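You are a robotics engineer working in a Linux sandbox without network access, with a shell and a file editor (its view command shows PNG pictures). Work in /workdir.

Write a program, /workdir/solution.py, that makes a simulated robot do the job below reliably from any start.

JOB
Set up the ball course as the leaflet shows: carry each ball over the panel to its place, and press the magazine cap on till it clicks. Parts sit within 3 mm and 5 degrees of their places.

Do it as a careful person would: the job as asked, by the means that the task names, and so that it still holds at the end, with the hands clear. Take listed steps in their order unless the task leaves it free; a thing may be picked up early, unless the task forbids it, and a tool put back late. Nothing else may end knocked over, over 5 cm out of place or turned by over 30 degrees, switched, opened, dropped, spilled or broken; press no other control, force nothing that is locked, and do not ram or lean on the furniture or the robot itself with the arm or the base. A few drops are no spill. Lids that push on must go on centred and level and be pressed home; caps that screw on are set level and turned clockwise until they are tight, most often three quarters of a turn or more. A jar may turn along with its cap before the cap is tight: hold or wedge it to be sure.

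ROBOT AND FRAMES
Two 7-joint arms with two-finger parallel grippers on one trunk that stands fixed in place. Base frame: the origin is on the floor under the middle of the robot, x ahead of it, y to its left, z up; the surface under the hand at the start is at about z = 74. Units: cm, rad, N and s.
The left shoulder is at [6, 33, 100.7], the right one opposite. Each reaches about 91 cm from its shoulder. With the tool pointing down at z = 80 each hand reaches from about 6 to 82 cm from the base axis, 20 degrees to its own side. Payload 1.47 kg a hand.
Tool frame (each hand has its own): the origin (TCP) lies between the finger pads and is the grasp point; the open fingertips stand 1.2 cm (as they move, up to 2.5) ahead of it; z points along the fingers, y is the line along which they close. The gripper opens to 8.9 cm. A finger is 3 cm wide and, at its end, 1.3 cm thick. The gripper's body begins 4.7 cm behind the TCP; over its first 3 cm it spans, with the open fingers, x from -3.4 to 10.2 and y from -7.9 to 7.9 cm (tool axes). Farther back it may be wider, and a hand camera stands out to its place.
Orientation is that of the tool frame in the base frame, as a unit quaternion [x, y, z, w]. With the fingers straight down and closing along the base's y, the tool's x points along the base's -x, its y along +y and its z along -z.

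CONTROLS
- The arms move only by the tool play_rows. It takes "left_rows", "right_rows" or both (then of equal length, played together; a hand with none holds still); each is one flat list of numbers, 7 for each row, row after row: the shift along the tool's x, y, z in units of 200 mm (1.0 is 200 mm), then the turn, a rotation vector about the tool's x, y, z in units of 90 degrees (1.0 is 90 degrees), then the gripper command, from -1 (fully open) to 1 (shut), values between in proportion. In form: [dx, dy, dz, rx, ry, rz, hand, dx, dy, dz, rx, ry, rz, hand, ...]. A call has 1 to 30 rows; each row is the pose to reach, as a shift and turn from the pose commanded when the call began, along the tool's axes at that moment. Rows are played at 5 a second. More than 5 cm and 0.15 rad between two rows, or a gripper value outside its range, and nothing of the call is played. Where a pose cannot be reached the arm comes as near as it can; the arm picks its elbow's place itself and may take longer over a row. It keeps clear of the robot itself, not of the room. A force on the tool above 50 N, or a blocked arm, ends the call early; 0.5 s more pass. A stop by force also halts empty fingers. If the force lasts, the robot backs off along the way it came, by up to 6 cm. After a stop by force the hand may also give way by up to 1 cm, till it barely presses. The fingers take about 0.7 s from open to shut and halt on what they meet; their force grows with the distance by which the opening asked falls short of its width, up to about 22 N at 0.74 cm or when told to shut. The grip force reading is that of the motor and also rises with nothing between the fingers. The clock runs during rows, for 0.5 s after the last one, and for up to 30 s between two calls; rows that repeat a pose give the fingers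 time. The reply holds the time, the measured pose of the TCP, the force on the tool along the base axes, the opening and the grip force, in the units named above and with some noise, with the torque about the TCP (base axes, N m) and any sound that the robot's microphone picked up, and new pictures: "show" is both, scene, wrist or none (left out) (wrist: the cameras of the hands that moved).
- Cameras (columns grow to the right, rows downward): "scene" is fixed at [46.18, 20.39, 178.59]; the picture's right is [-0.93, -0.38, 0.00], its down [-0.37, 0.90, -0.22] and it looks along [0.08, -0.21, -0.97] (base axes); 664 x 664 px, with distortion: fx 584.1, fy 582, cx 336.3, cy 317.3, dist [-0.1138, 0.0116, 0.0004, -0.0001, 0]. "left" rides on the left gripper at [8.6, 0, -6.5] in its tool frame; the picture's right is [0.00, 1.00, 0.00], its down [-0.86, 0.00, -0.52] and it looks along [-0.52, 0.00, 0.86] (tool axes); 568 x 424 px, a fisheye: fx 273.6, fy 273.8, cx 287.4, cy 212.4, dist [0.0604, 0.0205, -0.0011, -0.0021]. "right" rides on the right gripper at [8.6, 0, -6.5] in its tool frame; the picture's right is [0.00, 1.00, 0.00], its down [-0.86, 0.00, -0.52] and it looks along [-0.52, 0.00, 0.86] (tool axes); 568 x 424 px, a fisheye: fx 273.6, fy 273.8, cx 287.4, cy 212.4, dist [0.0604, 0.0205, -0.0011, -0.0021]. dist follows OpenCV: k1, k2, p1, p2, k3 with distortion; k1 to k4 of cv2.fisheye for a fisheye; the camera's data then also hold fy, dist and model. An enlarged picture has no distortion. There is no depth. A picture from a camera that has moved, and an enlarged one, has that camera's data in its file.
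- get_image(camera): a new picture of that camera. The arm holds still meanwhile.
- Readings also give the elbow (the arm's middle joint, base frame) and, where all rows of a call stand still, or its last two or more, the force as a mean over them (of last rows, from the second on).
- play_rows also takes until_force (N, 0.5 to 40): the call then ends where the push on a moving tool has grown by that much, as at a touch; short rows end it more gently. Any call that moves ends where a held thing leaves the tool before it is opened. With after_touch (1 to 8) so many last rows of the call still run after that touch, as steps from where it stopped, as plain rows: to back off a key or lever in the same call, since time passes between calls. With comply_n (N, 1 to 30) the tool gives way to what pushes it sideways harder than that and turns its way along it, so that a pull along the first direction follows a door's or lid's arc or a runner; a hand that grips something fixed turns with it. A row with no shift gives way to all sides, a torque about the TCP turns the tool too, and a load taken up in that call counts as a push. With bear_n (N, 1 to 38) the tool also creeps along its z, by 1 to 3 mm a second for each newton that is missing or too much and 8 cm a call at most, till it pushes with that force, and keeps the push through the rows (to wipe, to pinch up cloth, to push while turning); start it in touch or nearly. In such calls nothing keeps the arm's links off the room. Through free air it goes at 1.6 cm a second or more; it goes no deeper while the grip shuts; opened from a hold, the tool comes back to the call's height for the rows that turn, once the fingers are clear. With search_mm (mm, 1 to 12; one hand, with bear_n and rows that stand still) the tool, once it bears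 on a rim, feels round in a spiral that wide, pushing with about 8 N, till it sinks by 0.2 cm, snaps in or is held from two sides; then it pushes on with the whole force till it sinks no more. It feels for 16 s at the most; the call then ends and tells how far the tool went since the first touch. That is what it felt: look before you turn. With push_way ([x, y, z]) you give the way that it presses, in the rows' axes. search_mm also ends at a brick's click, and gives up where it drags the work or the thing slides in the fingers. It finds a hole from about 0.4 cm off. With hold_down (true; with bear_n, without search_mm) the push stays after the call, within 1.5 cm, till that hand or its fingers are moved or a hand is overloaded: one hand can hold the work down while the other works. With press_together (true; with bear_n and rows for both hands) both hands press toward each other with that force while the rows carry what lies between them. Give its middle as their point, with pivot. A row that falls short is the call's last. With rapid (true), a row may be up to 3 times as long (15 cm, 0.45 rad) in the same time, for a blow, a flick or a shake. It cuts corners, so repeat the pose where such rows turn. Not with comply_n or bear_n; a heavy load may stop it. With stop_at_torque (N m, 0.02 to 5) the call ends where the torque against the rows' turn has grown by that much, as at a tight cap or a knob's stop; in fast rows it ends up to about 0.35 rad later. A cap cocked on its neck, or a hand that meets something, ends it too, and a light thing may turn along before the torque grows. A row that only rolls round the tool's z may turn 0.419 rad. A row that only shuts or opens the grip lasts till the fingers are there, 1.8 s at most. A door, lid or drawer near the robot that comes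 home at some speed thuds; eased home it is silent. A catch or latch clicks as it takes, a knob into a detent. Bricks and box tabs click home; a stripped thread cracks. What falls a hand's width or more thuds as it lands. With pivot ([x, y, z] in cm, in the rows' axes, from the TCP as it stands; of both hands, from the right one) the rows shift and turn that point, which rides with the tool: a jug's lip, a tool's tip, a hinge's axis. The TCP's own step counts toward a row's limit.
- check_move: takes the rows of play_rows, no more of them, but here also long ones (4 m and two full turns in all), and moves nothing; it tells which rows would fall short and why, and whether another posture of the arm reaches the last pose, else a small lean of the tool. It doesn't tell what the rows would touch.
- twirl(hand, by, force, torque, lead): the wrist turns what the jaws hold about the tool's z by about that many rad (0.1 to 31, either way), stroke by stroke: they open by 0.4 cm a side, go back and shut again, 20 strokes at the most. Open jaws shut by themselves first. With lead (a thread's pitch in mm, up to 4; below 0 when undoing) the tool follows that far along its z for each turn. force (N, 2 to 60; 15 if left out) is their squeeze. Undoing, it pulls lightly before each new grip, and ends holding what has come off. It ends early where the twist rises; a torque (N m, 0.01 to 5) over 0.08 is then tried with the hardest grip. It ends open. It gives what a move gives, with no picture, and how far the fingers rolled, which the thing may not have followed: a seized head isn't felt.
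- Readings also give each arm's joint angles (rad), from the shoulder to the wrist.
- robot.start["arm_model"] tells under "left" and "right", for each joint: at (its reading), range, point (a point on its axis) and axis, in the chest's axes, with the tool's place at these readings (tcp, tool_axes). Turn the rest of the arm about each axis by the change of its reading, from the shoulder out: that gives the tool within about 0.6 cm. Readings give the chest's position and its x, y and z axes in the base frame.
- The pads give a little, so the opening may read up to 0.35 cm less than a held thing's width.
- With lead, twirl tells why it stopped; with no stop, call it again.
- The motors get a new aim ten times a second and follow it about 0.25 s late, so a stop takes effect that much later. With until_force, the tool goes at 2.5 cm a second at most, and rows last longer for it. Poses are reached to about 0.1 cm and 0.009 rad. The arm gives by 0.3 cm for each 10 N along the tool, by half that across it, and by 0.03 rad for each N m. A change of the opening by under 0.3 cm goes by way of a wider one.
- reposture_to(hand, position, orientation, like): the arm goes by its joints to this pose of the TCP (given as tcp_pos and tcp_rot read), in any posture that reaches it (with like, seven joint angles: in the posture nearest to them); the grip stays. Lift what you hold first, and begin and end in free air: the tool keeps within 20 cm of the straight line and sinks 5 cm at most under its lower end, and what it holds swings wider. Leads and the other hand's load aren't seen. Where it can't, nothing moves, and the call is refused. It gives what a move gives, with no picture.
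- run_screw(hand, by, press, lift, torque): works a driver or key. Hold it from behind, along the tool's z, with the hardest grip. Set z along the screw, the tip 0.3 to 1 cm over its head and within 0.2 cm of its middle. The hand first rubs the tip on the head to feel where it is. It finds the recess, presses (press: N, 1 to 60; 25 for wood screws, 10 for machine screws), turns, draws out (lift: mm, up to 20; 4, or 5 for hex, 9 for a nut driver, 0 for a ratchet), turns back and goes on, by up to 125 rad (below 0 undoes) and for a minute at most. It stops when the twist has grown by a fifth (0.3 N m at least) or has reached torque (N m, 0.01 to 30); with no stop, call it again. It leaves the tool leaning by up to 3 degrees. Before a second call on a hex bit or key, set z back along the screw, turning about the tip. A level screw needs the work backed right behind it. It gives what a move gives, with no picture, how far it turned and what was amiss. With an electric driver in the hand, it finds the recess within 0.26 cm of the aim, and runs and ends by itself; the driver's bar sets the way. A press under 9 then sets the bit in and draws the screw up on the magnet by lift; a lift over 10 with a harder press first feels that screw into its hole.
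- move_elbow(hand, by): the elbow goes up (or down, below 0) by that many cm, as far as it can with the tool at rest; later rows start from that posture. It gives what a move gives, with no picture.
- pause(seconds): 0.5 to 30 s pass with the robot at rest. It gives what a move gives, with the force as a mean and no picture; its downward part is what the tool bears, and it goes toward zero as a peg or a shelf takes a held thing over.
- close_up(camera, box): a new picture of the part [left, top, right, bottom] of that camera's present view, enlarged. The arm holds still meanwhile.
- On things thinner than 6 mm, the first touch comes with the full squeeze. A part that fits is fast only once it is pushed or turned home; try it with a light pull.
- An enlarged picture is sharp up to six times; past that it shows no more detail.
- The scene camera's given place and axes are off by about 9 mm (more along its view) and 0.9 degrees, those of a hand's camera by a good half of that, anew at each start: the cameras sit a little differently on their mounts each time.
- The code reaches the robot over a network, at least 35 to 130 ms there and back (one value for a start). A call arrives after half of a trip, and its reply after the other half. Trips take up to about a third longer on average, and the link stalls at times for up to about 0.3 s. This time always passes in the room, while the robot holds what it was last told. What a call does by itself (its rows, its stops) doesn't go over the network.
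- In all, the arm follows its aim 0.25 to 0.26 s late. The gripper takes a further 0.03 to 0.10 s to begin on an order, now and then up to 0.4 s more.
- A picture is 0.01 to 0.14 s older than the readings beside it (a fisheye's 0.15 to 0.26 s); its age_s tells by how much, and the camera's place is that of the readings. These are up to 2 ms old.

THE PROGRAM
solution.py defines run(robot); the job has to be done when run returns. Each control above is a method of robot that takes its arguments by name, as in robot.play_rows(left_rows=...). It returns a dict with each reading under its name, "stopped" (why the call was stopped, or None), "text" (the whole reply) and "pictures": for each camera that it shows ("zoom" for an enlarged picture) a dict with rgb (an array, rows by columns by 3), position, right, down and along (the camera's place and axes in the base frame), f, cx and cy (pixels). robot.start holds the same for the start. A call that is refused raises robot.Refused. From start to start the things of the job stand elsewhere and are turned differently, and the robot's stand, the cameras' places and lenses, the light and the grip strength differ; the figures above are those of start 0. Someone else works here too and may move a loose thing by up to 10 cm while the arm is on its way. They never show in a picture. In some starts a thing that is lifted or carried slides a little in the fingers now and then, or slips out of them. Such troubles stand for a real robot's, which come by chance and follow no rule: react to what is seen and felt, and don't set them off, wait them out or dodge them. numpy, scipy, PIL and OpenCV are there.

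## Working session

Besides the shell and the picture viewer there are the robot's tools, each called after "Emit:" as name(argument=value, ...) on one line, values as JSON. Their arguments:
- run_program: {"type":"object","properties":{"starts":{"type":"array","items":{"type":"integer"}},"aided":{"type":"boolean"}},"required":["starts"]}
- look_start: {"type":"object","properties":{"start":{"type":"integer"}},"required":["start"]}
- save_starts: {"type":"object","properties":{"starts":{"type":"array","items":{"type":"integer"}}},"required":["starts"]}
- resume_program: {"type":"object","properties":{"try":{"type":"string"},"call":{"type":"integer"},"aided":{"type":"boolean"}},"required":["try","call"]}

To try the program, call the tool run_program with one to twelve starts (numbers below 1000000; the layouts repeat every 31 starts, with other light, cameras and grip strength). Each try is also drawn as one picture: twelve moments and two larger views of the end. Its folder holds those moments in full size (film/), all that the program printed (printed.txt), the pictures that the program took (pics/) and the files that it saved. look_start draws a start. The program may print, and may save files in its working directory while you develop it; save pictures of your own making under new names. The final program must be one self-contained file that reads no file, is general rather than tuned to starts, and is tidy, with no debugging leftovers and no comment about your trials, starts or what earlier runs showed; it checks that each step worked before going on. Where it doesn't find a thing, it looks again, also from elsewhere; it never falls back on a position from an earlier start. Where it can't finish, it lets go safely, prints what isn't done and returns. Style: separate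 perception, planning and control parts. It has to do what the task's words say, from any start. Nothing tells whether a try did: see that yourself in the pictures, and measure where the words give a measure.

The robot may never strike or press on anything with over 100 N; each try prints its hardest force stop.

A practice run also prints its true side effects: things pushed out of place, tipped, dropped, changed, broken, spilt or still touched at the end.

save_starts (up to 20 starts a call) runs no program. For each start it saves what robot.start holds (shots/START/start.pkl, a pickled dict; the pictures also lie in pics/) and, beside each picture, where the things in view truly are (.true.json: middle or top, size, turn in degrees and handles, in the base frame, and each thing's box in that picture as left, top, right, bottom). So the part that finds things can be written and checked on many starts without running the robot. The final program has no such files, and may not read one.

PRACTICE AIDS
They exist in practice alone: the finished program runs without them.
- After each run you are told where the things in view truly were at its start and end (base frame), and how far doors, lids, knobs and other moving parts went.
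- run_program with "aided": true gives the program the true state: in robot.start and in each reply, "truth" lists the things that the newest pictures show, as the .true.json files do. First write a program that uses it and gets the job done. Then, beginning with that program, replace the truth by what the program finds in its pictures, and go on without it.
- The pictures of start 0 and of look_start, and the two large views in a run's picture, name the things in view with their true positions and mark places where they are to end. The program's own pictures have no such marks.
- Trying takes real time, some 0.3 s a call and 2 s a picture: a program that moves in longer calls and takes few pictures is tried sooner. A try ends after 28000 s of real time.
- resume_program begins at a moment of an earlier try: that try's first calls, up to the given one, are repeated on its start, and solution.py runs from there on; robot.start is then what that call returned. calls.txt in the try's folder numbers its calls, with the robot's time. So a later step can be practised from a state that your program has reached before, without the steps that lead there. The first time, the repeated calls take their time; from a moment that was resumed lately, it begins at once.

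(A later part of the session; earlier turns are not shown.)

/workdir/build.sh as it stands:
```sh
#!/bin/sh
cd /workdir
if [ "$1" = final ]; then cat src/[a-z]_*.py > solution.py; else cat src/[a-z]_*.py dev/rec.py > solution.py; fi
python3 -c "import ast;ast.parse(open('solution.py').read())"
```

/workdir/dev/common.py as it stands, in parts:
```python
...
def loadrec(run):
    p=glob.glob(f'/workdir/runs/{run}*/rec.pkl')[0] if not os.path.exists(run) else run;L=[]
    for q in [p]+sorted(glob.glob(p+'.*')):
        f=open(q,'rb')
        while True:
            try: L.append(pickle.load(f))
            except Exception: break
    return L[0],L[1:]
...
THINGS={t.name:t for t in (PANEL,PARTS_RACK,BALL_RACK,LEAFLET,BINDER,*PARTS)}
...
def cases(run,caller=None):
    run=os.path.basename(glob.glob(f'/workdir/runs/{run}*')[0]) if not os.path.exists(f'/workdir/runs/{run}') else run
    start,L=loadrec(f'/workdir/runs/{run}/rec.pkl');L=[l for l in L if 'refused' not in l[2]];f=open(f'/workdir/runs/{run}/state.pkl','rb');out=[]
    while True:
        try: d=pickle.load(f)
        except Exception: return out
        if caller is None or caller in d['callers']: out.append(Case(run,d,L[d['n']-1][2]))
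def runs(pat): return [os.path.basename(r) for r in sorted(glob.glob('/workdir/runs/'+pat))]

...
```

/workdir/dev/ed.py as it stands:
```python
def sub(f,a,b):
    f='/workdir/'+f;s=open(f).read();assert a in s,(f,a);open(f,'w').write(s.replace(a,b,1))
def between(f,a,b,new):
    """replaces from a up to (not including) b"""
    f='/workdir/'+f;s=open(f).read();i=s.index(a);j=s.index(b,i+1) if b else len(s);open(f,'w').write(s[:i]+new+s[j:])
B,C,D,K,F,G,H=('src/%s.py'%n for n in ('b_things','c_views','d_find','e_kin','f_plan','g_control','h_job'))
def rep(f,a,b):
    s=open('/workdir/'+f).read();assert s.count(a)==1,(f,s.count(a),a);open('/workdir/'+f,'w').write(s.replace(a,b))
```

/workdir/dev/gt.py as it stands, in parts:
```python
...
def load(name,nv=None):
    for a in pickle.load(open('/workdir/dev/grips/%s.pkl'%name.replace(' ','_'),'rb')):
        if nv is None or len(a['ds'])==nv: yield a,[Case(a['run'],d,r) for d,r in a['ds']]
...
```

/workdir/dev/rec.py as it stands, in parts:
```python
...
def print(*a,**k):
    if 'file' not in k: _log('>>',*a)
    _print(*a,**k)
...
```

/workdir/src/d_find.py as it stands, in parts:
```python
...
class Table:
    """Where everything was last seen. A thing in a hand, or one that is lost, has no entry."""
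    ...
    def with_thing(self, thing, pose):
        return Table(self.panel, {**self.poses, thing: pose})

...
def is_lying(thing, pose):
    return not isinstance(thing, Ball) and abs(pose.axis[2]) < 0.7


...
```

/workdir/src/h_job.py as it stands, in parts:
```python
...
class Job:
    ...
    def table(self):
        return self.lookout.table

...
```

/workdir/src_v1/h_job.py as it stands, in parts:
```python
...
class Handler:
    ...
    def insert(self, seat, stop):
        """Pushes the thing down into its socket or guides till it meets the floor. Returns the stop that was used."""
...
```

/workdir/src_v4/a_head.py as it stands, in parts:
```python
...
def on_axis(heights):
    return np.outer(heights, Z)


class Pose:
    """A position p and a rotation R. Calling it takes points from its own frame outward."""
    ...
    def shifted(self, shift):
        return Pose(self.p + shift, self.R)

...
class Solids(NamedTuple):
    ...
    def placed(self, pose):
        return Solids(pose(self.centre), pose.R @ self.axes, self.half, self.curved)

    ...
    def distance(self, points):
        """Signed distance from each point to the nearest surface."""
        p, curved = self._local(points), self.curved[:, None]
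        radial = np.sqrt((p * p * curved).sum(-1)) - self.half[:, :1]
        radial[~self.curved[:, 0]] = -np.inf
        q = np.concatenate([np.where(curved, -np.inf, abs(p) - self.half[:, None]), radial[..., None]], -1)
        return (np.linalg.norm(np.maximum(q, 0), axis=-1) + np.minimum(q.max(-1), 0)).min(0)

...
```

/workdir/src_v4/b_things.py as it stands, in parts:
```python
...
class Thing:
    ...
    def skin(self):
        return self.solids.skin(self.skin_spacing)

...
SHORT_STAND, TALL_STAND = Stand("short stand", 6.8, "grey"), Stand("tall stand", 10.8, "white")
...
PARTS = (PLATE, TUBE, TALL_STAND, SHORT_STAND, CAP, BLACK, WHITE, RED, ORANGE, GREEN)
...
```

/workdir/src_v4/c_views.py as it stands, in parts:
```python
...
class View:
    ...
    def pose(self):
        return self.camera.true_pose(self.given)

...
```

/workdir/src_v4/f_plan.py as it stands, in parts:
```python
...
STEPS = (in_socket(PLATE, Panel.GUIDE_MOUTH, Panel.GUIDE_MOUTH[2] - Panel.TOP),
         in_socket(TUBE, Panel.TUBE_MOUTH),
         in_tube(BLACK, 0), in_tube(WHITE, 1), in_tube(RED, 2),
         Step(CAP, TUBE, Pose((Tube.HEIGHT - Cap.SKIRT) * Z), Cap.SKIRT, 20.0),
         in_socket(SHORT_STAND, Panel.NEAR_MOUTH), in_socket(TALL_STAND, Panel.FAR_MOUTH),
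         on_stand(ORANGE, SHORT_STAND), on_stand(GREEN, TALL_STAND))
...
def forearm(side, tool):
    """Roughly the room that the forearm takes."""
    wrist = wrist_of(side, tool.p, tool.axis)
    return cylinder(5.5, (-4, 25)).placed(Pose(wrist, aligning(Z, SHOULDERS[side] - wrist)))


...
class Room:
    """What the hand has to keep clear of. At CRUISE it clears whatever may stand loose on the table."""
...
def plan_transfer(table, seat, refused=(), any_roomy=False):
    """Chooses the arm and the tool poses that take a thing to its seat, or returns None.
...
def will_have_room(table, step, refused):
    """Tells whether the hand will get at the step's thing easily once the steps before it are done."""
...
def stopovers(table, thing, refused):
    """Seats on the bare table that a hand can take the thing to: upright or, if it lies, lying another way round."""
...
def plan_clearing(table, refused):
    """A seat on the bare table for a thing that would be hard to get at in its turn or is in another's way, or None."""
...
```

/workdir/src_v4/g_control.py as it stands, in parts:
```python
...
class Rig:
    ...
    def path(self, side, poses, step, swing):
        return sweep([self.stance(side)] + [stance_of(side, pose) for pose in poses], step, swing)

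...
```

```bash
cd /workdir && for s in 347 351 352; do echo == $s; grep -E ">>|PLAN|CLEAR|CANNOT|MOVED|TRUE slide" runs/051_start$s/dev.log | cut -c1-150; done; grep -E "MOVED|UNWIND|BEYOND|CRASH" runs/051_*/dev.log | cut -c1-150; sed -n 74,345p src/f_plan.py
```

```text
== 347
 22  23 PLAN hurdle plate right 0.1 gap 2.00 [38.  2. 83. 85. -0.  0.] [51.  0. 85.  0.  0. -0.]
 49  90 PLAN tube left 0.0 gap 2.00 [ 43.  28.  85. -10.  -0.   0.] [ 50.  12.  89. -30.   0.  -0.]
 61 107    TRUE slide tube [ 1.2  0.7 31.4] tilt 1 at [42.6, 27.7, 80.1] open 4.59
 62 107 >> Setback: the tube slid in the fingers.
 63 109    TRUE slide tube [-1.7  0.4  0.1] tilt 1 at [42.5, 27.7, 80.1] open 4.59
 82 132 PLAN tube left 0.0 gap 2.00 [ 42.  28.  85. -10.   0.   0.] [ 50.  12.  89. -30.   0.  -0.]
101 184    TRUE slide tube [-0.8 -0.2  6.7] tilt 0 at [50.5, 11.6, 85.6] open 4.6
110 193 PLAN black ball right 2.6 gap 1.00 [40. -9. 77.  0. -0.  0.] [50. 12. 93. 50.  0.  0.]
135 234 PLAN white ball right 1.2 gap 2.00 [ 33. -12.  77.  40.  -0.   0.] [50. 12. 93. 50.  0.  0.]
148 256    TRUE slide white ball [-0.   0.3 -4.6] tilt 1 at [50.5, 11.6, 95.2] open 3.75
156 266 PLAN red ball right 1.2 gap 1.91 [ 64. -11.  77.  50.  -0.   0.] [50. 12. 93. 50.  0.  0.]
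177 297 PLAN cap left 0.6 gap 1.88 [61. 23. 77. 10. -0. -0.] [ 50.  12.  92. -30.  -0.   0.]
197 331    TRUE slide cap [-1.1 -0.2 -6.1] tilt 1 at [50.6, 11.4, 89.9] open 5.45
202 336 PLAN short stand left 0.0 gap 1.94 [ 51.  25.  81. -10.   0.   0.] [ 47. -11.  85. -50.   0.  -0.]
216 357    TRUE slide short stand [-178.1    8.   195.4] tilt 77 at [33.1, 26.9, 75.5] open 0.01
216 357 >> Setback: the short stand slipped out of the fingers.
235 379 CLEAR short stand [46.07 30.02 74.75]
235 379 PLAN short stand left 13.5 gap -0.59 [ 35.  23.  77.  77.  70. -13.] [ 51.  30.  80.  90.  -0. -13.]
263 450 PLAN short stand left 2.0 gap 1.85 [52. 29. 77. -2. -8.  1.] [ 46. -11.  84. -10.  70.  -0.]
270 458 MOVED [tall stand]
270 458 PLAN short stand left 2.0 gap 2.00 [52. 28. 77. -9. -7. -0.] [ 46. -11.  84. -10.  70.  -0.]
299 501 PLAN tall stand left 3.4 gap 1.94 [ 32.  35.  77. 112. -12.  -0.] [ 54. -10.  88. -30.  70.  -0.]
328 551 PLAN orange ball right 1.2 gap 2.00 [ 41. -45.  77. -20.  -0.   0.] [ 47. -11.  87.  20.   0.  -0.]
342 576    TRUE slide orange ball [ 0.1  0.1 -4.4] tilt 1 at [49.0, -3.5, 91.2] open 3.76
352 589 PLAN green ball right 1.2 gap 1.91 [ 32. -23.  77.  10.  -0.   0.] [ 54. -11.  91.  10.   0.  -0.]
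388 639 >> The ball course is set up.
388 639 >> real 1109 cpu 253
== 351
 22  23 PLAN hurdle plate left 0.9 gap 1.03 [ 41.   8.  83. -98.  -0.  -0.] [60.  5. 85. -0.  0. -0.]
 49  94 PLAN tube left 0.1 gap 2.00 [72. 35. 85. -0.  0.  0.] [ 60.  17.  89. -20.   0.  -0.]
 81 160 PLAN black ball right 2.7 gap 1.41 [ 62. -35.  77. -60.  -0.   0.] [60. 16. 93. 40. 18. -0.]
104 225 PLAN white ball left 1.2 gap 1.68 [ 37.  -3.  77. -50.  -0.   0.] [ 60.  17.  93. -30.   0.  -0.]
119 274    TRUE slide white ball [ 0.4 -0.1 -1.6] tilt 0 at [60.6, 16.5, 95.0] open 3.77
129 287 PLAN red ball left 1.5 gap 1.68 [ 41. -19.  77. -40.  -0.   0.] [ 60.  17.  93. -30.   0.  -0.]
152 346 PLAN cap left 0.5 gap 1.90 [53. 37. 77. -0.  0. -0.] [ 60.  17.  92. -30.   0.  -0.]
176 408 PLAN short stand left 0.0 gap 2.00 [ 48.  -8.  81. -40.  -0.  -0.] [ 56.  -6.  85. -40.   0.  -0.]
200 470    TRUE slide short stand [ 1.9  0.1 -0.5] tilt 0 at [56.5, -6.0, 81.3] open 4.18
207 478 PLAN tall stand right 0.1 gap 2.00 [49.  8. 85. 10. -0.  0.] [64. -6. 89. 20.  0. -0.]
222 529    TRUE slide tall stand [-0.8  0.3  1.8] tilt 0 at [64.3, -6.0, 88.0] open 4.15
237 548 PLAN orange ball right 1.4 gap 1.44 [ 69. -26.  77.  -0.  -0.   0.] [56. -6. 87. 20.  0. -0.]
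259 613 PLAN green ball right 5.1 gap 0.36 [ 62. -15.  77. -90. -10.   0.] [64. -6. 91. 20. -0.  0.]
296 698 >> The ball course is set up.
296 698 >> real 1151 cpu 353
== 352
 22  23 PLAN hurdle plate left 0.3 gap 2.00 [ 49.  22.  83. -89.  -0.  -0.] [66. 10. 85.  0.  0. -0.]
 44  88    TRUE slide hurdle plate [ 1.7 -0.3 -0.6] tilt 0 at [65.6, 10.0, 81.3] open 0.61
 50  92 PLAN tube left 0.0 gap 2.00 [71. 35. 85.  0.  0.  0.] [ 66.  22.  89. -10.   0.  -0.]
 78 129 PLAN black ball left 1.9 gap 2.00 [ 45. -25.  77. -60.  12.   0.] [66. 21. 93.  0. -0. -0.]
100 167 PLAN white ball right 3.3 gap 2.00 [ 65. -35.  77.   0.  -0.   0.] [65. 21. 92. 50. 40.  0.]
123 203 PLAN red ball left 1.3 gap 2.00 [ 45. -16.  77. -50.  -0.   0.] [66. 21. 93.  0. -0. -0.]
138 230    TRUE slide red ball [ 0.3 -0.6 -4.9] tilt 0 at [65.6, 21.5, 95.1] open 3.78
147 241 PLAN cap left 0.5 gap 1.90 [70. 44. 77. 10. -0. -0.] [66. 21. 92.  0. -0. -0.]
166 273    TRUE slide cap [-0.1 -0.6 -4. ] tilt 0 at [65.6, 21.6, 89.9] open 5.49
171 278 PLAN short stand left 0.0 gap 2.00 [58. 30. 81.  0. -0.  0.] [ 62.  -1.  85. -30.   0.  -0.]
185 298    TRUE slide short stand [ -0.1  -7.3 162. ] tilt 77 at [57.6, 30.9, 75.5] open 0.03
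185 298 >> Setback: the short stand slipped out of the fingers.
204 320 PLAN short stand left 4.1 gap 0.62 [ 58.  34.  77.  88. -37.   0.] [ 61.  -1.  84. -30.  40.  -0.]
233 393 PLAN tall stand right 0.8 gap 0.89 [ 56.   2.  85. -10.  14.  -0.] [69. -1. 89. 30. 14. -0.]
262 432 PLAN orange ball right 1.2 gap 2.00 [45.  3. 77. 40. -0.  0.] [61. -1. 87. 40.  0.  0.]
285 467 PLAN green ball right 2.1 gap 2.00 [ 75. -19.  77.   0.  12.   0.] [69. -1. 91. 30. 12. -0.]
322 520 >> The ball course is set up.
322 520 >> real 845 cpu 114
runs/051_start347/dev.log:270 458 MOVED [tall stand]
    """A tool pose at which to take or leave a thing, how wide the fingers open there and how much room they have."""
    cost: float
    tool: Pose
    opening: float
    gap: float


class Transfer(NamedTuple):
    """Which hand is to carry a thing, the thing's width between its fingers, and where it takes and leaves it."""
    cost: float
    side: str
    width: float
    pick: Stop
    place: Stop

    @property
    def roomy(self):
        return self.pick.gap > 0.45


def spins(step):
    return [Pose(R=turn(Z, yaw)) for yaw in range(0, 360, step)]


class Hold(NamedTuple):
    """A tool pose in a thing's frame, the thing's width between the fingers there, and what speaks against it."""
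    tool: Pose
    width: float
    drawback: float


def hold(frame, width, bite, tilt=0.0, aside=0.0, drawback=0.0):
    """The hold from above a frame whose origin lies `bite` behind the fingertips and `aside` off the pads' middle."""
    return Hold(frame @ stance(0 * Z, 0, tilt) @ Pose((-aside, 0, bite - tip_reach(width))), width, drawback)


def by_top_edge(along, tilt=0.0):
    return hold(Pose((along, 0, Plate.HEIGHT - 1.2)), Plate.width, 1.8, tilt, drawback=0.4 * abs(along))


def by_top(thing, tilt):
    """The usual hold on a round part. The fingertips stay above the cap's lower edge however the hand is tilted."""
    if thing is CAP:
        height = 0.35 + 0.85 * np.sin(np.radians(abs(tilt)))
        return hold(Pose(height * Z), thing.width, 0, tilt, -0.7 * np.clip(tilt / 15, -1, 1))
    if thing is TUBE:
        return hold(Pose((thing.HEIGHT - 1.8) * Z), thing.width, 1.6, tilt)
    return hold(Pose(thing.handle), thing.width, 1.3, tilt)


def holds_of(thing):
    """The ways to hold a thing, and the turns that leave the thing as it is."""
    tilts = (0, 7, 14, 21, 30, 40, 50, 60, 70, 80, 90, -10, -25, -45, -60, -75, -90)
    if isinstance(thing, Ball):
        return ([hold(Pose(), thing.width, 0.9)],
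                [spin @ Pose(R=turn(Y, -tilt) @ turn(X, roll)) for spin in spins(10)
                 for tilt in (0, 6, 12, 18, 25, 32, 40, -10) for roll in (0, -11, 11)])
    if thing is PLATE:
        pinches = [by_top_edge(along, tilt) for along in (0, 2.5, -2.5) for tilt in (0, 10, 20, -10, -20)]
        spans = [hold(Pose((along, 0, thing.HEIGHT / 2), turn(X, roll)), thing.HEIGHT, bite, drawback=3 - 20 * bite)
                 for along in (3.2, -3.2, 4.6, -4.6, 1.8, -1.8) for roll in (90, -90) for bite in (0.15, 0.0)]
        return pinches + spans, spins(180)
    if thing is CAP:
        upright = [by_top(thing, tilt) for tilt in (0, 6, 12, 18, 24, 30, 36, -8, -16)]
        upturned = [way._replace(tool=thing.upside_down @ way.tool) for way in upright]
        on_edge = [hold(Pose(thing.handle), thing.width, 1.0, tilt) for tilt in (60, 70, 80, 90, -45, -60, -75)]
        return upright + upturned + on_edge, spins(10)
    holds = [by_top(thing, tilt) for tilt in tilts]
    if isinstance(thing, Stand):
        holds += [hold(Pose(thing.handle, turn(X, roll)), thing.CUP_HEIGHT, -0.95, drawback=3.0) for roll in (90, -90)]
        holds += [hold(Pose(1.4 * Z, DOWNWARD), 2 * thing.STEM, 1.3, tilt) for tilt in (0, 10, 20, 30, 40, -10)]
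    return holds, spins(10)


def forearm(side, tool):
    """Roughly the room that the forearm takes."""
    wrist = wrist_of(side, tool.p, tool.axis)
    return cylinder(5.5, (-4, 25)).placed(Pose(wrist, aligning(Z, SHOULDERS[side] - wrist)))


def raised(tool, body, level):
    """The tool pose, lifted till no part of the body is below the level."""
    return tool.shifted(max(0.0, level - lowest(tool, body)) * Z)


class Room:
    """What the hand has to keep clear of. At CRUISE it clears whatever may stand loose on the table."""
    CRUISE = TABLE + 15.0
    FAR = 2.0

    def __init__(self, table, without=None, more=()):
        self.clouds = [pose(thing.skin) for thing, pose in table.poses.items() if thing is not without] + list(more)
        self.lows, self.highs = np.array([(cloud.min(0), cloud.max(0)) for cloud in self.clouds]).swapaxes(0, 1)

    def gaps(self, side, tool, body):
        """How far the body (a list of solids in the tool frame) and the forearm keep from each thing and the table."""
        return self.gaps_of([part.placed(tool) for part in body] + [forearm(side, tool)])

    def gaps_of(self, all_solids):
        """Like gaps, for a list of solids in the base frame."""
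        gaps = np.full(len(self.clouds) + 1, self.FAR)
        for solids in all_solids:
            low, high = solids.bounds()
            gaps[-1] = min(gaps[-1], 2 * (low[2] - TABLE))
            low, high = low - self.FAR, high + self.FAR
            for i in np.flatnonzero(((self.highs > low) & (self.lows < high)).all(1)):
                near = self.clouds[i][((self.clouds[i] > low) & (self.clouds[i] < high)).all(1)]
                gaps[i] = solids.distance(near).min(initial=gaps[i])
        return gaps

    def flight(self, side, tools, body, level=CRUISE):
        """A clear route over the given tool poses, on which the body stays at this level or higher."""
        best = (-np.inf, None)
        for height in np.arange(level, max(level + 1, self.CRUISE + 19), 1.5):
            route = [leaned(side, raised(tool, body, height)) for tool in tools]
            samples = sweep([stance_of(side, tool) for tool in route], 3.0, 15.0)
            gap = min(self.gaps(side, tool, body).min() for tool in samples)
            if gap > best[0] + 0.1:
                best = gap, route
            if gap >= self.FAR:
                break
        return best[1]


def posture_costs(side, tools, rise):
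    """How awkward each pose is for the arm, which must be able to rise from it; infinite where it cannot be taken."""
    position, axes = np.array([tool.p for tool in tools]), np.array([tool.R for tool in tools])
    spare = np.minimum(*(reach_left(side, position + lift * Z, axes[:, :, 2]) for lift in (0, rise)))
    outward, heading = position - SHOULDERS[side], np.cross(Z, axes[:, :, 1])
    twist = abs(wrap(np.degrees(np.arctan2(heading[:, 1], heading[:, 0]) - np.arctan2(outward[:, 1], outward[:, 0]))))
    tilt = np.degrees(np.arccos(np.clip(-axes[:, 2, 2], -1, 1)))
    roll = np.degrees(np.arcsin(np.clip(abs(axes[:, 2, 1]), 0, 1)))
    crossing = ramp(-SIDES[side] * position[:, 1], 12, 40)
    costs = (1 - ramp(spare, 0.5, 5)) ** 2 + 1.5 * (twist / MOST_TWIST) ** 3 + tilt / 40 + roll / 15 + crossing
    return np.where((spare > 0.5) & (twist < MOST_TWIST) & (tilt < 92) & (roll < 25), costs, np.inf)


def best_stop(room, side, tools, rise, openings, bound=MOST_COST, drawbacks=0.0):
    """The best of some tool poses, if it costs less than the bound. `openings` lists (cost, opening) to choose from."""
    best, costs = None, posture_costs(side, tools, rise) + drawbacks
    bodies = [[HAND_BODY, fingers(opening)] for _, opening in openings]
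    for rank, i in enumerate(np.argsort(costs)):
        if costs[i] >= bound or best and rank > 50 * best.cost:
            break
        for (extra, opening), body in zip(openings, bodies):
            if costs[i] + extra < bound:
                gaps = room.gaps(side, tools[i], body)
                total = costs[i] + extra + 3 * ((1 - gaps / room.FAR) ** 2).sum()
                if gaps.min() > 0.15 and total < bound:
                    best, bound = Stop(total, tools[i], opening, gaps.min()), total - 0.1
    return best


def plan_transfer(table, seat, refused=(), any_roomy=False):
    """Chooses the arm and the tool poses that take a thing to its seat, or returns None.

    `refused` lists sides and tool poses that have turned out not to work. With `any_roomy` the search ends
    at the first plan that leaves the fingers room.
    """
    thing, start = seat.thing, table.poses[seat.thing]
    room, (holds, turns), best = Room(table, thing), holds_of(thing), None
    lifting_gap = room.gaps_of([thing.solids.placed(start.shifted(3.5 * Z))]).min()
    if isinstance(thing, Ball):
        start = Pose(start.p)

    def stop(side, pose, way, rise, openings, bound, drawback=0.0):
        tools = [pose @ spin @ way for spin in turns]
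        failed = [any(side == hand and tool.near(tried, 1.0, 20) for hand, tried in refused) for tool in tools]
        return best_stop(room, side, tools, rise, openings, bound, drawback + np.where(failed, np.inf, 0.0))

    for (way, width, drawback), side in itertools.product(holds, seat.sides):
        bound = best.cost if best else MOST_COST
        narrow, usual, wide = np.minimum(width + np.array([1.2, 1.5, 2.4]), OPEN)
        pick = stop(side, start, way, 4.0, [(0, wide), (0.8, narrow)], bound, drawback)
        place = pick and stop(side, seat.pose, way, seat.depth + 2, [(0, usual)], bound - pick.cost)
        if place:
            best = Transfer(pick.cost + place.cost, side, width, pick._replace(gap=min(pick.gap, lifting_gap)), place)
            if any_roomy and best.roomy:
                break
    return best


def takes_two_hands(thing, pose):
    """Tells whether the thing lies so that the hand that picks it up cannot seat it."""
    return is_lying(thing, pose) if thing is PLATE else not isinstance(thing, Ball) and pose.axis[2] < -0.7


def plan_meeting(table, thing, refused):
    """The seat in mid-air to which a hand best lifts the fallen plate or an upturned part, to hand it over."""
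    seats = []
    for side, sign in SIDES.items():
        middle = Pose((46, 0, 100), turn(X, 90 * sign)) if thing is PLATE else Pose((46, 0, 109), DOWNWARD)
        seats.append(Seat(thing, middle @ Pose(-thing.middle), 0.0, 0.0, sides=(side,)))
    return min(seats, key=lambda seat: plan.cost if (plan := plan_transfer(table, seat, refused)) else np.inf)


def held_out(thing, side, tool, grip):
    """The pose in which a hand holds a thing out to the other one, top first and so that the fingers can cross."""
    sign = SIDES[side]
    if thing is PLATE:
        return stance(tool.p, 0, 0, -45 * sign)
    return squared_up(thing, stance(tool.p, -90 * sign, 90, -45 * sign), grip, Pose(tool.p, turn(X, 90 * sign)))


def plan_takeover(table, seat, side, held, holder):
    """Where a hand takes a thing by its top, across the fingers at `holder`, and the stop that then seats it."""
    thing, turns = seat.thing, holds_of(seat.thing)[1]

    def merit(tool):
        return np.linalg.norm(tool.p - holder.p) + tool.R[0, 0] - 20 * abs(tool.R[:, 1] @ holder.R[:, 1])

    for tilt in (0, 10, -10, 20, -20, 30):
        ways = [by_top_edge(along, tilt) for along in (2.5, -2.5)] if thing is PLATE else [by_top(thing, tilt)]
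        tool = max((held @ spin @ way.tool for spin in turns for way in ways), key=merit)
        seating = [seat.pose @ spin @ held.inverse() @ tool for spin in turns]
        if stop := best_stop(Room(table), side, seating, seat.depth + 2, [(0, thing.width + 1.5)]):
            return tool, stop
    return None, None


def will_have_room(table, step, refused):
    """Tells whether the hand will get at the step's thing easily once the steps before it are done."""
    for earlier in itertools.takewhile(lambda other_step: other_step is not step, STEPS):
        if not earlier.is_done(table):
            table = table.with_thing(earlier.thing, earlier.target(table))
    plan = plan_transfer(table, step.seat(table), refused, any_roomy=True)
    return plan is not None and plan.roomy


def free_spots(table, thing, radius):
    """A few places on the bare table, beside or in front of the panel, that lie that far from everything else."""
    spots = table.panel(grid(np.arange(radius - 23, 7, 2), np.arange(-44, 39, 2), [0]))
    room = np.minimum(table.solids(without=[thing]).distance(spots + Z), 10) - 0.01 * abs(spots[:, 1])
    chosen = []
    for spot in spots[np.argsort(-room)][:np.count_nonzero(room > radius)]:
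        if len(chosen) < 3 and all(np.linalg.norm(spot - taken) > 15 for taken in chosen):
            chosen.append(spot)
    return chosen


def stopovers(table, thing, refused):
    """Seats on the bare table that a hand can take the thing to: upright or, if it lies, lying another way round."""
    lying = is_lying(thing, table.poses[thing])
    poses = [thing.rests[0][0].shifted(spot) for spot in free_spots(table, thing, 5)]
    poses += [rest.shifted(spot) for spot in free_spots(table, thing, 8) for rest in thing.rests[-1][::6] if lying]
    for seat in (on_level(thing, pose) for pose in poses):
        plan = plan_transfer(table, seat, refused, any_roomy=True)
        if plan and (plan.roomy or lying):
            yield seat


def plan_clearing(table, refused):
    """A seat on the bare table for a thing that would be hard to get at in its turn or is in another's way, or None."""
    steps = [step for step in STEPS if step.thing in table.poses and not step.is_done(table, 2.0, 20)
             and not takes_two_hands(step.thing, table.poses[step.thing])]
    for number, step in enumerate(steps):
        if will_have_room(table, step, refused):
            continue
        for mover in steps[number:]:
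            if mover.thing is not PLATE and table.poses[mover.thing].near(table.poses[step.thing], 14, 360):
                for seat in stopovers(table, mover.thing, refused):
                    after = table.with_thing(mover.thing, seat.pose)
                    if all(will_have_room(after, helped, refused) for helped in (step, mover)):
                        return seat
    return None


def plan_watch(table, side, seat, holder):
    """Yields, best first, where the free hand may stand to see a thing from the side while the other hand seats it."""
    arm = join([join([HAND_BODY, fingers(seat.thing.width)]).placed(holder), forearm(other(side), holder)])
    room = Room(table, more=[arm._replace(half=arm.half + 4.0).skin(3.0)])
    screens = join([table.solids(without=[TUBE]), arm])
```

```bash
cd /workdir && cat > /tmp/a.py <<'EOF'
exec(open('/workdir/dev/common.py').read())
start,L=loadrec('051_start347');L=[l for l in L if 'refused' not in l[2]];last=None
for i,(n,k,r) in enumerate(L):
    for t in r.get('truth',[]):
        if t['name']=='tall ball stand':
            cur=(tuple(np.round(t['centre'],0)),round(t['tilt']/5))
            if cur!=last and i<300: print(i+1,n,r.get('clock'),t['centre'],t['tilt'],r.get('left_tcp_pos'),r.get('heard'))
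            last=cur
C=cases('051_start347');c=[c for c in C if c.n>235][0];print(c.n,c.callers[:3])
tb=c.table
for th in (SHORT_STAND,TALL_STAND): print(th,tb.poses[th].p,tb.poses[th].axis)
t=time.time()
for th in (SHORT_STAND,TALL_STAND):
    for seat in stopovers(tb,th,[]):
        p=plan_transfer(tb,seat,[]);after=tb.with_thing(th,seat.pose)
        print(th,seat.pose.p,p.side,round(p.cost,1),round(p.pick.gap,2),[will_have_room(after,s,[]) for s in STEPS[6:8]],round(time.time()-t));break
EOF
python3 -c "import sys;sys.path.insert(0,'.');exec(open('/tmp/a.py').read())"
```

```text
1 play_rows 2.2 [34.5, 28.7, 79.4] 0 [36.15, 15.11, 109.98] None
248 play_rows 432.5 [33.6, 30.6, 75.5] 82 [51.35, 29.96, 84.47] None
241 ['look', 'check_around', 'g']
short stand [29.84 27.56 74.77] [ 0.95 -0.21  0.23]
tall stand [34.45 28.68 74.  ] [ 0. -0.  1.]
short stand [46.07 30.02 74.75] left 13.5 -0.59 [np.True_, np.True_] 8
```

```bash
cd /workdir && cp -r src src_v5 && cat > /tmp/e.py <<'EOF'
exec(open('/workdir/dev/ed.py').read())
rep(F,'''    lifting_gap = room.gaps_of([thing.solids.placed(start.shifted(3.5 * Z))]).min()
''','''    way_up = start(thing.solids.skin(1.0))[:, None] + on_axis(np.arange(3.5, 12, 1.5))
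    lifting_gap = table.solids(without=[thing]).distance(way_up.reshape(-1, 3)).min()
''')
rep(F,'''        return self.gaps_of([part.placed(tool) for part in body] + [forearm(side, tool)])

    def gaps_of(self, all_solids):
        """Like gaps, for a list of solids in the base frame."""
        gaps = np.full(len(self.clouds) + 1, self.FAR)
        for solids in all_solids:
''','''        gaps = np.full(len(self.clouds) + 1, self.FAR)
        for solids in [part.placed(tool) for part in body] + [forearm(side, tool)]:
''')
EOF
python3 /tmp/e.py; grep -n gaps_of src/*.py dev/*.py; cat > /tmp/a.py <<'EOF'
exec(open('/workdir/dev/common.py').read())
from multiprocessing import Pool
def old_gap(table,thing):
    room=Room(table,thing);s=thing.solids.placed(table.poses[thing].shifted(3.5*Z))
    return min(2,min(s.distance(c).min() for c in room.clouds))
def new_gap(table,thing):
    w=table.poses[thing](thing.solids.skin(1.0))[:, None] + on_axis(np.arange(3.5, 12, 1.5))
    return min(2,table.solids(without=[thing]).distance(w.reshape(-1, 3)).min())
seen=set()
for run in runs('05[01]_*')+runs('04[0-6]_*'):
    n=int(run.split('start')[1])%31
    if n in seen: continue
    try: d=pickle.load(open(f'/workdir/runs/{run}/state.pkl','rb'))
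    except Exception: continue
    tb=Table(Pose(*d['poses']['panel']),{THINGS[k]:Pose(*v) for k,v in d['poses'].items()})
    if len(tb.poses)<13: continue
    seen.add(n)
    L=[(th,round(old_gap(tb,th),2),round(new_gap(tb,th),2)) for th in PARTS if th in tb.poses]
    L=[l for l in L if min(l[1:])<0.9]
    if L: print(n,run,L)
print(len(seen))
c=[c for c in cases('051_start347') if c.n>235][0];tb=c.table
print([(th,old_gap(tb,th),new_gap(tb,th)) for th in (SHORT_STAND,TALL_STAND)])
t=time.time();s=plan_clearing(tb,[]);print(s.thing,s.pose.p,time.time()-t)
EOF
python3 -c "import sys;sys.path.insert(0,'.');exec(open('/tmp/a.py').read())"
```

```text
25 050_start335 [(tall stand, np.float64(0.91), np.float64(0.89))]
27 050_start337 [(short stand, np.float64(0.61), np.float64(0.58))]
28 050_start338 [(cap, np.float64(0.59), np.float64(0.58)), (black ball, np.float64(-0.25), np.float64(-0.03))]
2 050_start343 [(tall stand, np.float64(0.51), np.float64(0.51))]
3 050_start344 [(tube, np.float64(0.75), np.float64(0.77))]
5 050_start346 [(tall stand, np.float64(0.62), np.float64(0.59))]
7 051_start348 [(tube, np.float64(0.71), np.float64(0.74)), (cap, np.float64(0.51), np.float64(0.55))]
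9 051_start350 [(tall stand, np.float64(0.63), np.float64(0.68))]
11 051_start352 [(tall stand, np.float64(0.88), np.float64(0.86))]
12 051_start353 [(tall stand, np.float64(0.53), np.float64(0.52))]
13 051_start354 [(tube, np.float64(0.8), np.float64(0.81))]
14 051_start355 [(tall stand, np.float64(0.7), np.float64(0.67))]
17 051_start358 [(tall stand, np.float64(0.66), np.float64(0.66))]
24 040_start272 [(tall stand, np.float64(0.79), np.float64(0.79)), (short stand, np.float64(0.72), np.float64(0.72)), (cap, np.float64(0.71), np.float64(0.71))]
23 046_start302 [(tall stand, np.float64(0.57), np.float64(0.61))]
27
[(short stand, np.float64(-0.5869124335445582), np.float64(-0.5178622526955585)), (tall stand, np.float64(-0.01816719262524935), np.float64(0.2691304600241254))]
short stand [46.07 30.02 74.75] 8.075677633285522
```

```bash
cd /workdir && cat > /tmp/e.py <<'EOF'
exec(open('/workdir/dev/ed.py').read())
rep(F,'np.arange(3.5, 12, 1.5)','np.arange(5, 12, 1.5)')
rep(F,'''        for mover in steps[number:]:
''','''        for mover in sorted(steps[number:], key=lambda later: is_lying(later.thing, table.poses[later.thing])):
''')
EOF
python3 /tmp/e.py; cat > /tmp/a.py <<'EOF'
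exec(open('/workdir/dev/common.py').read())
c=[c for c in cases('051_start347') if c.n>235][0];tb=c.table
for i in range(3):
    t=time.time();s=plan_clearing(tb,[])
    if not s: break
    p=plan_transfer(tb,s,[]);print(s.thing,s.pose.p,round(p.cost,1),round(p.pick.gap,2),time.time()-t);tb=tb.with_thing(s.thing,s.pose)
p=plan_transfer(tb,STEPS[6].seat(tb),[]);print(p.cost,p.pick.gap)
from multiprocessing import Pool
def one(run):
    d=pickle.load(open(f'/workdir/runs/{run}/state.pkl','rb'))
    tb=Table(Pose(*d['poses']['panel']),{THINGS[k]:Pose(*v) for k,v in d['poses'].items()})
    s=plan_clearing(tb,[]);old=[l.strip() for l in open(f'/workdir/runs/{run}/dev.log') if 'CLEAR' in l and l.startswith(' 22')]
    return (run,s and (s.thing.name,s.pose.p),old) if s or old else None
with Pool(2) as p: print([r for r in p.map(one,runs('05[01]_*')+runs('046_*')) if r])
EOF
time python3 -c "import sys;sys.path.insert(0,'.');exec(open('/tmp/a.py').read())"
```

```text
tall stand [48.47 30.02 73.99] 0.0 1.33 2.5754506587982178
3.5112311100365625 0.5826719126945539
[('050_start335', ('cap', array([ 47.49, -43.97,  74.01])), ['22  22 CLEAR cap [ 47.49 -43.97  74.01]']), ('050_start338', ('tall stand', array([ 32.53, -48.99,  74.02])), ['22  24 CLEAR tall stand [ 32.53 -48.99  74.02]']), ('050_start339', ('tall stand', array([ 32.53, -43.99,  74.01])), ['22  23 CLEAR tall stand [ 32.53 -43.99  74.01]']), ('050_start345', ('orange ball', array([ 47.5 , -43.99,  75.91])), ['22  23 CLEAR orange ball [ 47.5  -43.99  75.91]']), ('051_start355', ('white ball', array([ 42.56, -39.  ,  75.91])), ['22  21 CLEAR white ball [ 42.56 -39.    75.91]']), ('046_start304', ('cap', array([ 47.47, -43.98,  74.02])), ['22  21 CLEAR cap [ 47.47 -43.98  74.02]']), ('046_start307', ('tall stand', array([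 32.54, -49.01,  74.02])), ['22  22 CLEAR tall stand [ 32.54 -49.01  74.02]']), ('046_start308', ('tall stand', array([ 32.52, -43.99,  74.02])), ['22  23 CLEAR tall stand [ 32.52 -43.99  74.02]'])]
real	3m35.704s
user	5m31.094s
sys	0m2.501s
```

```bash
cd /workdir && ./build.sh
```

```text
(no output)
```

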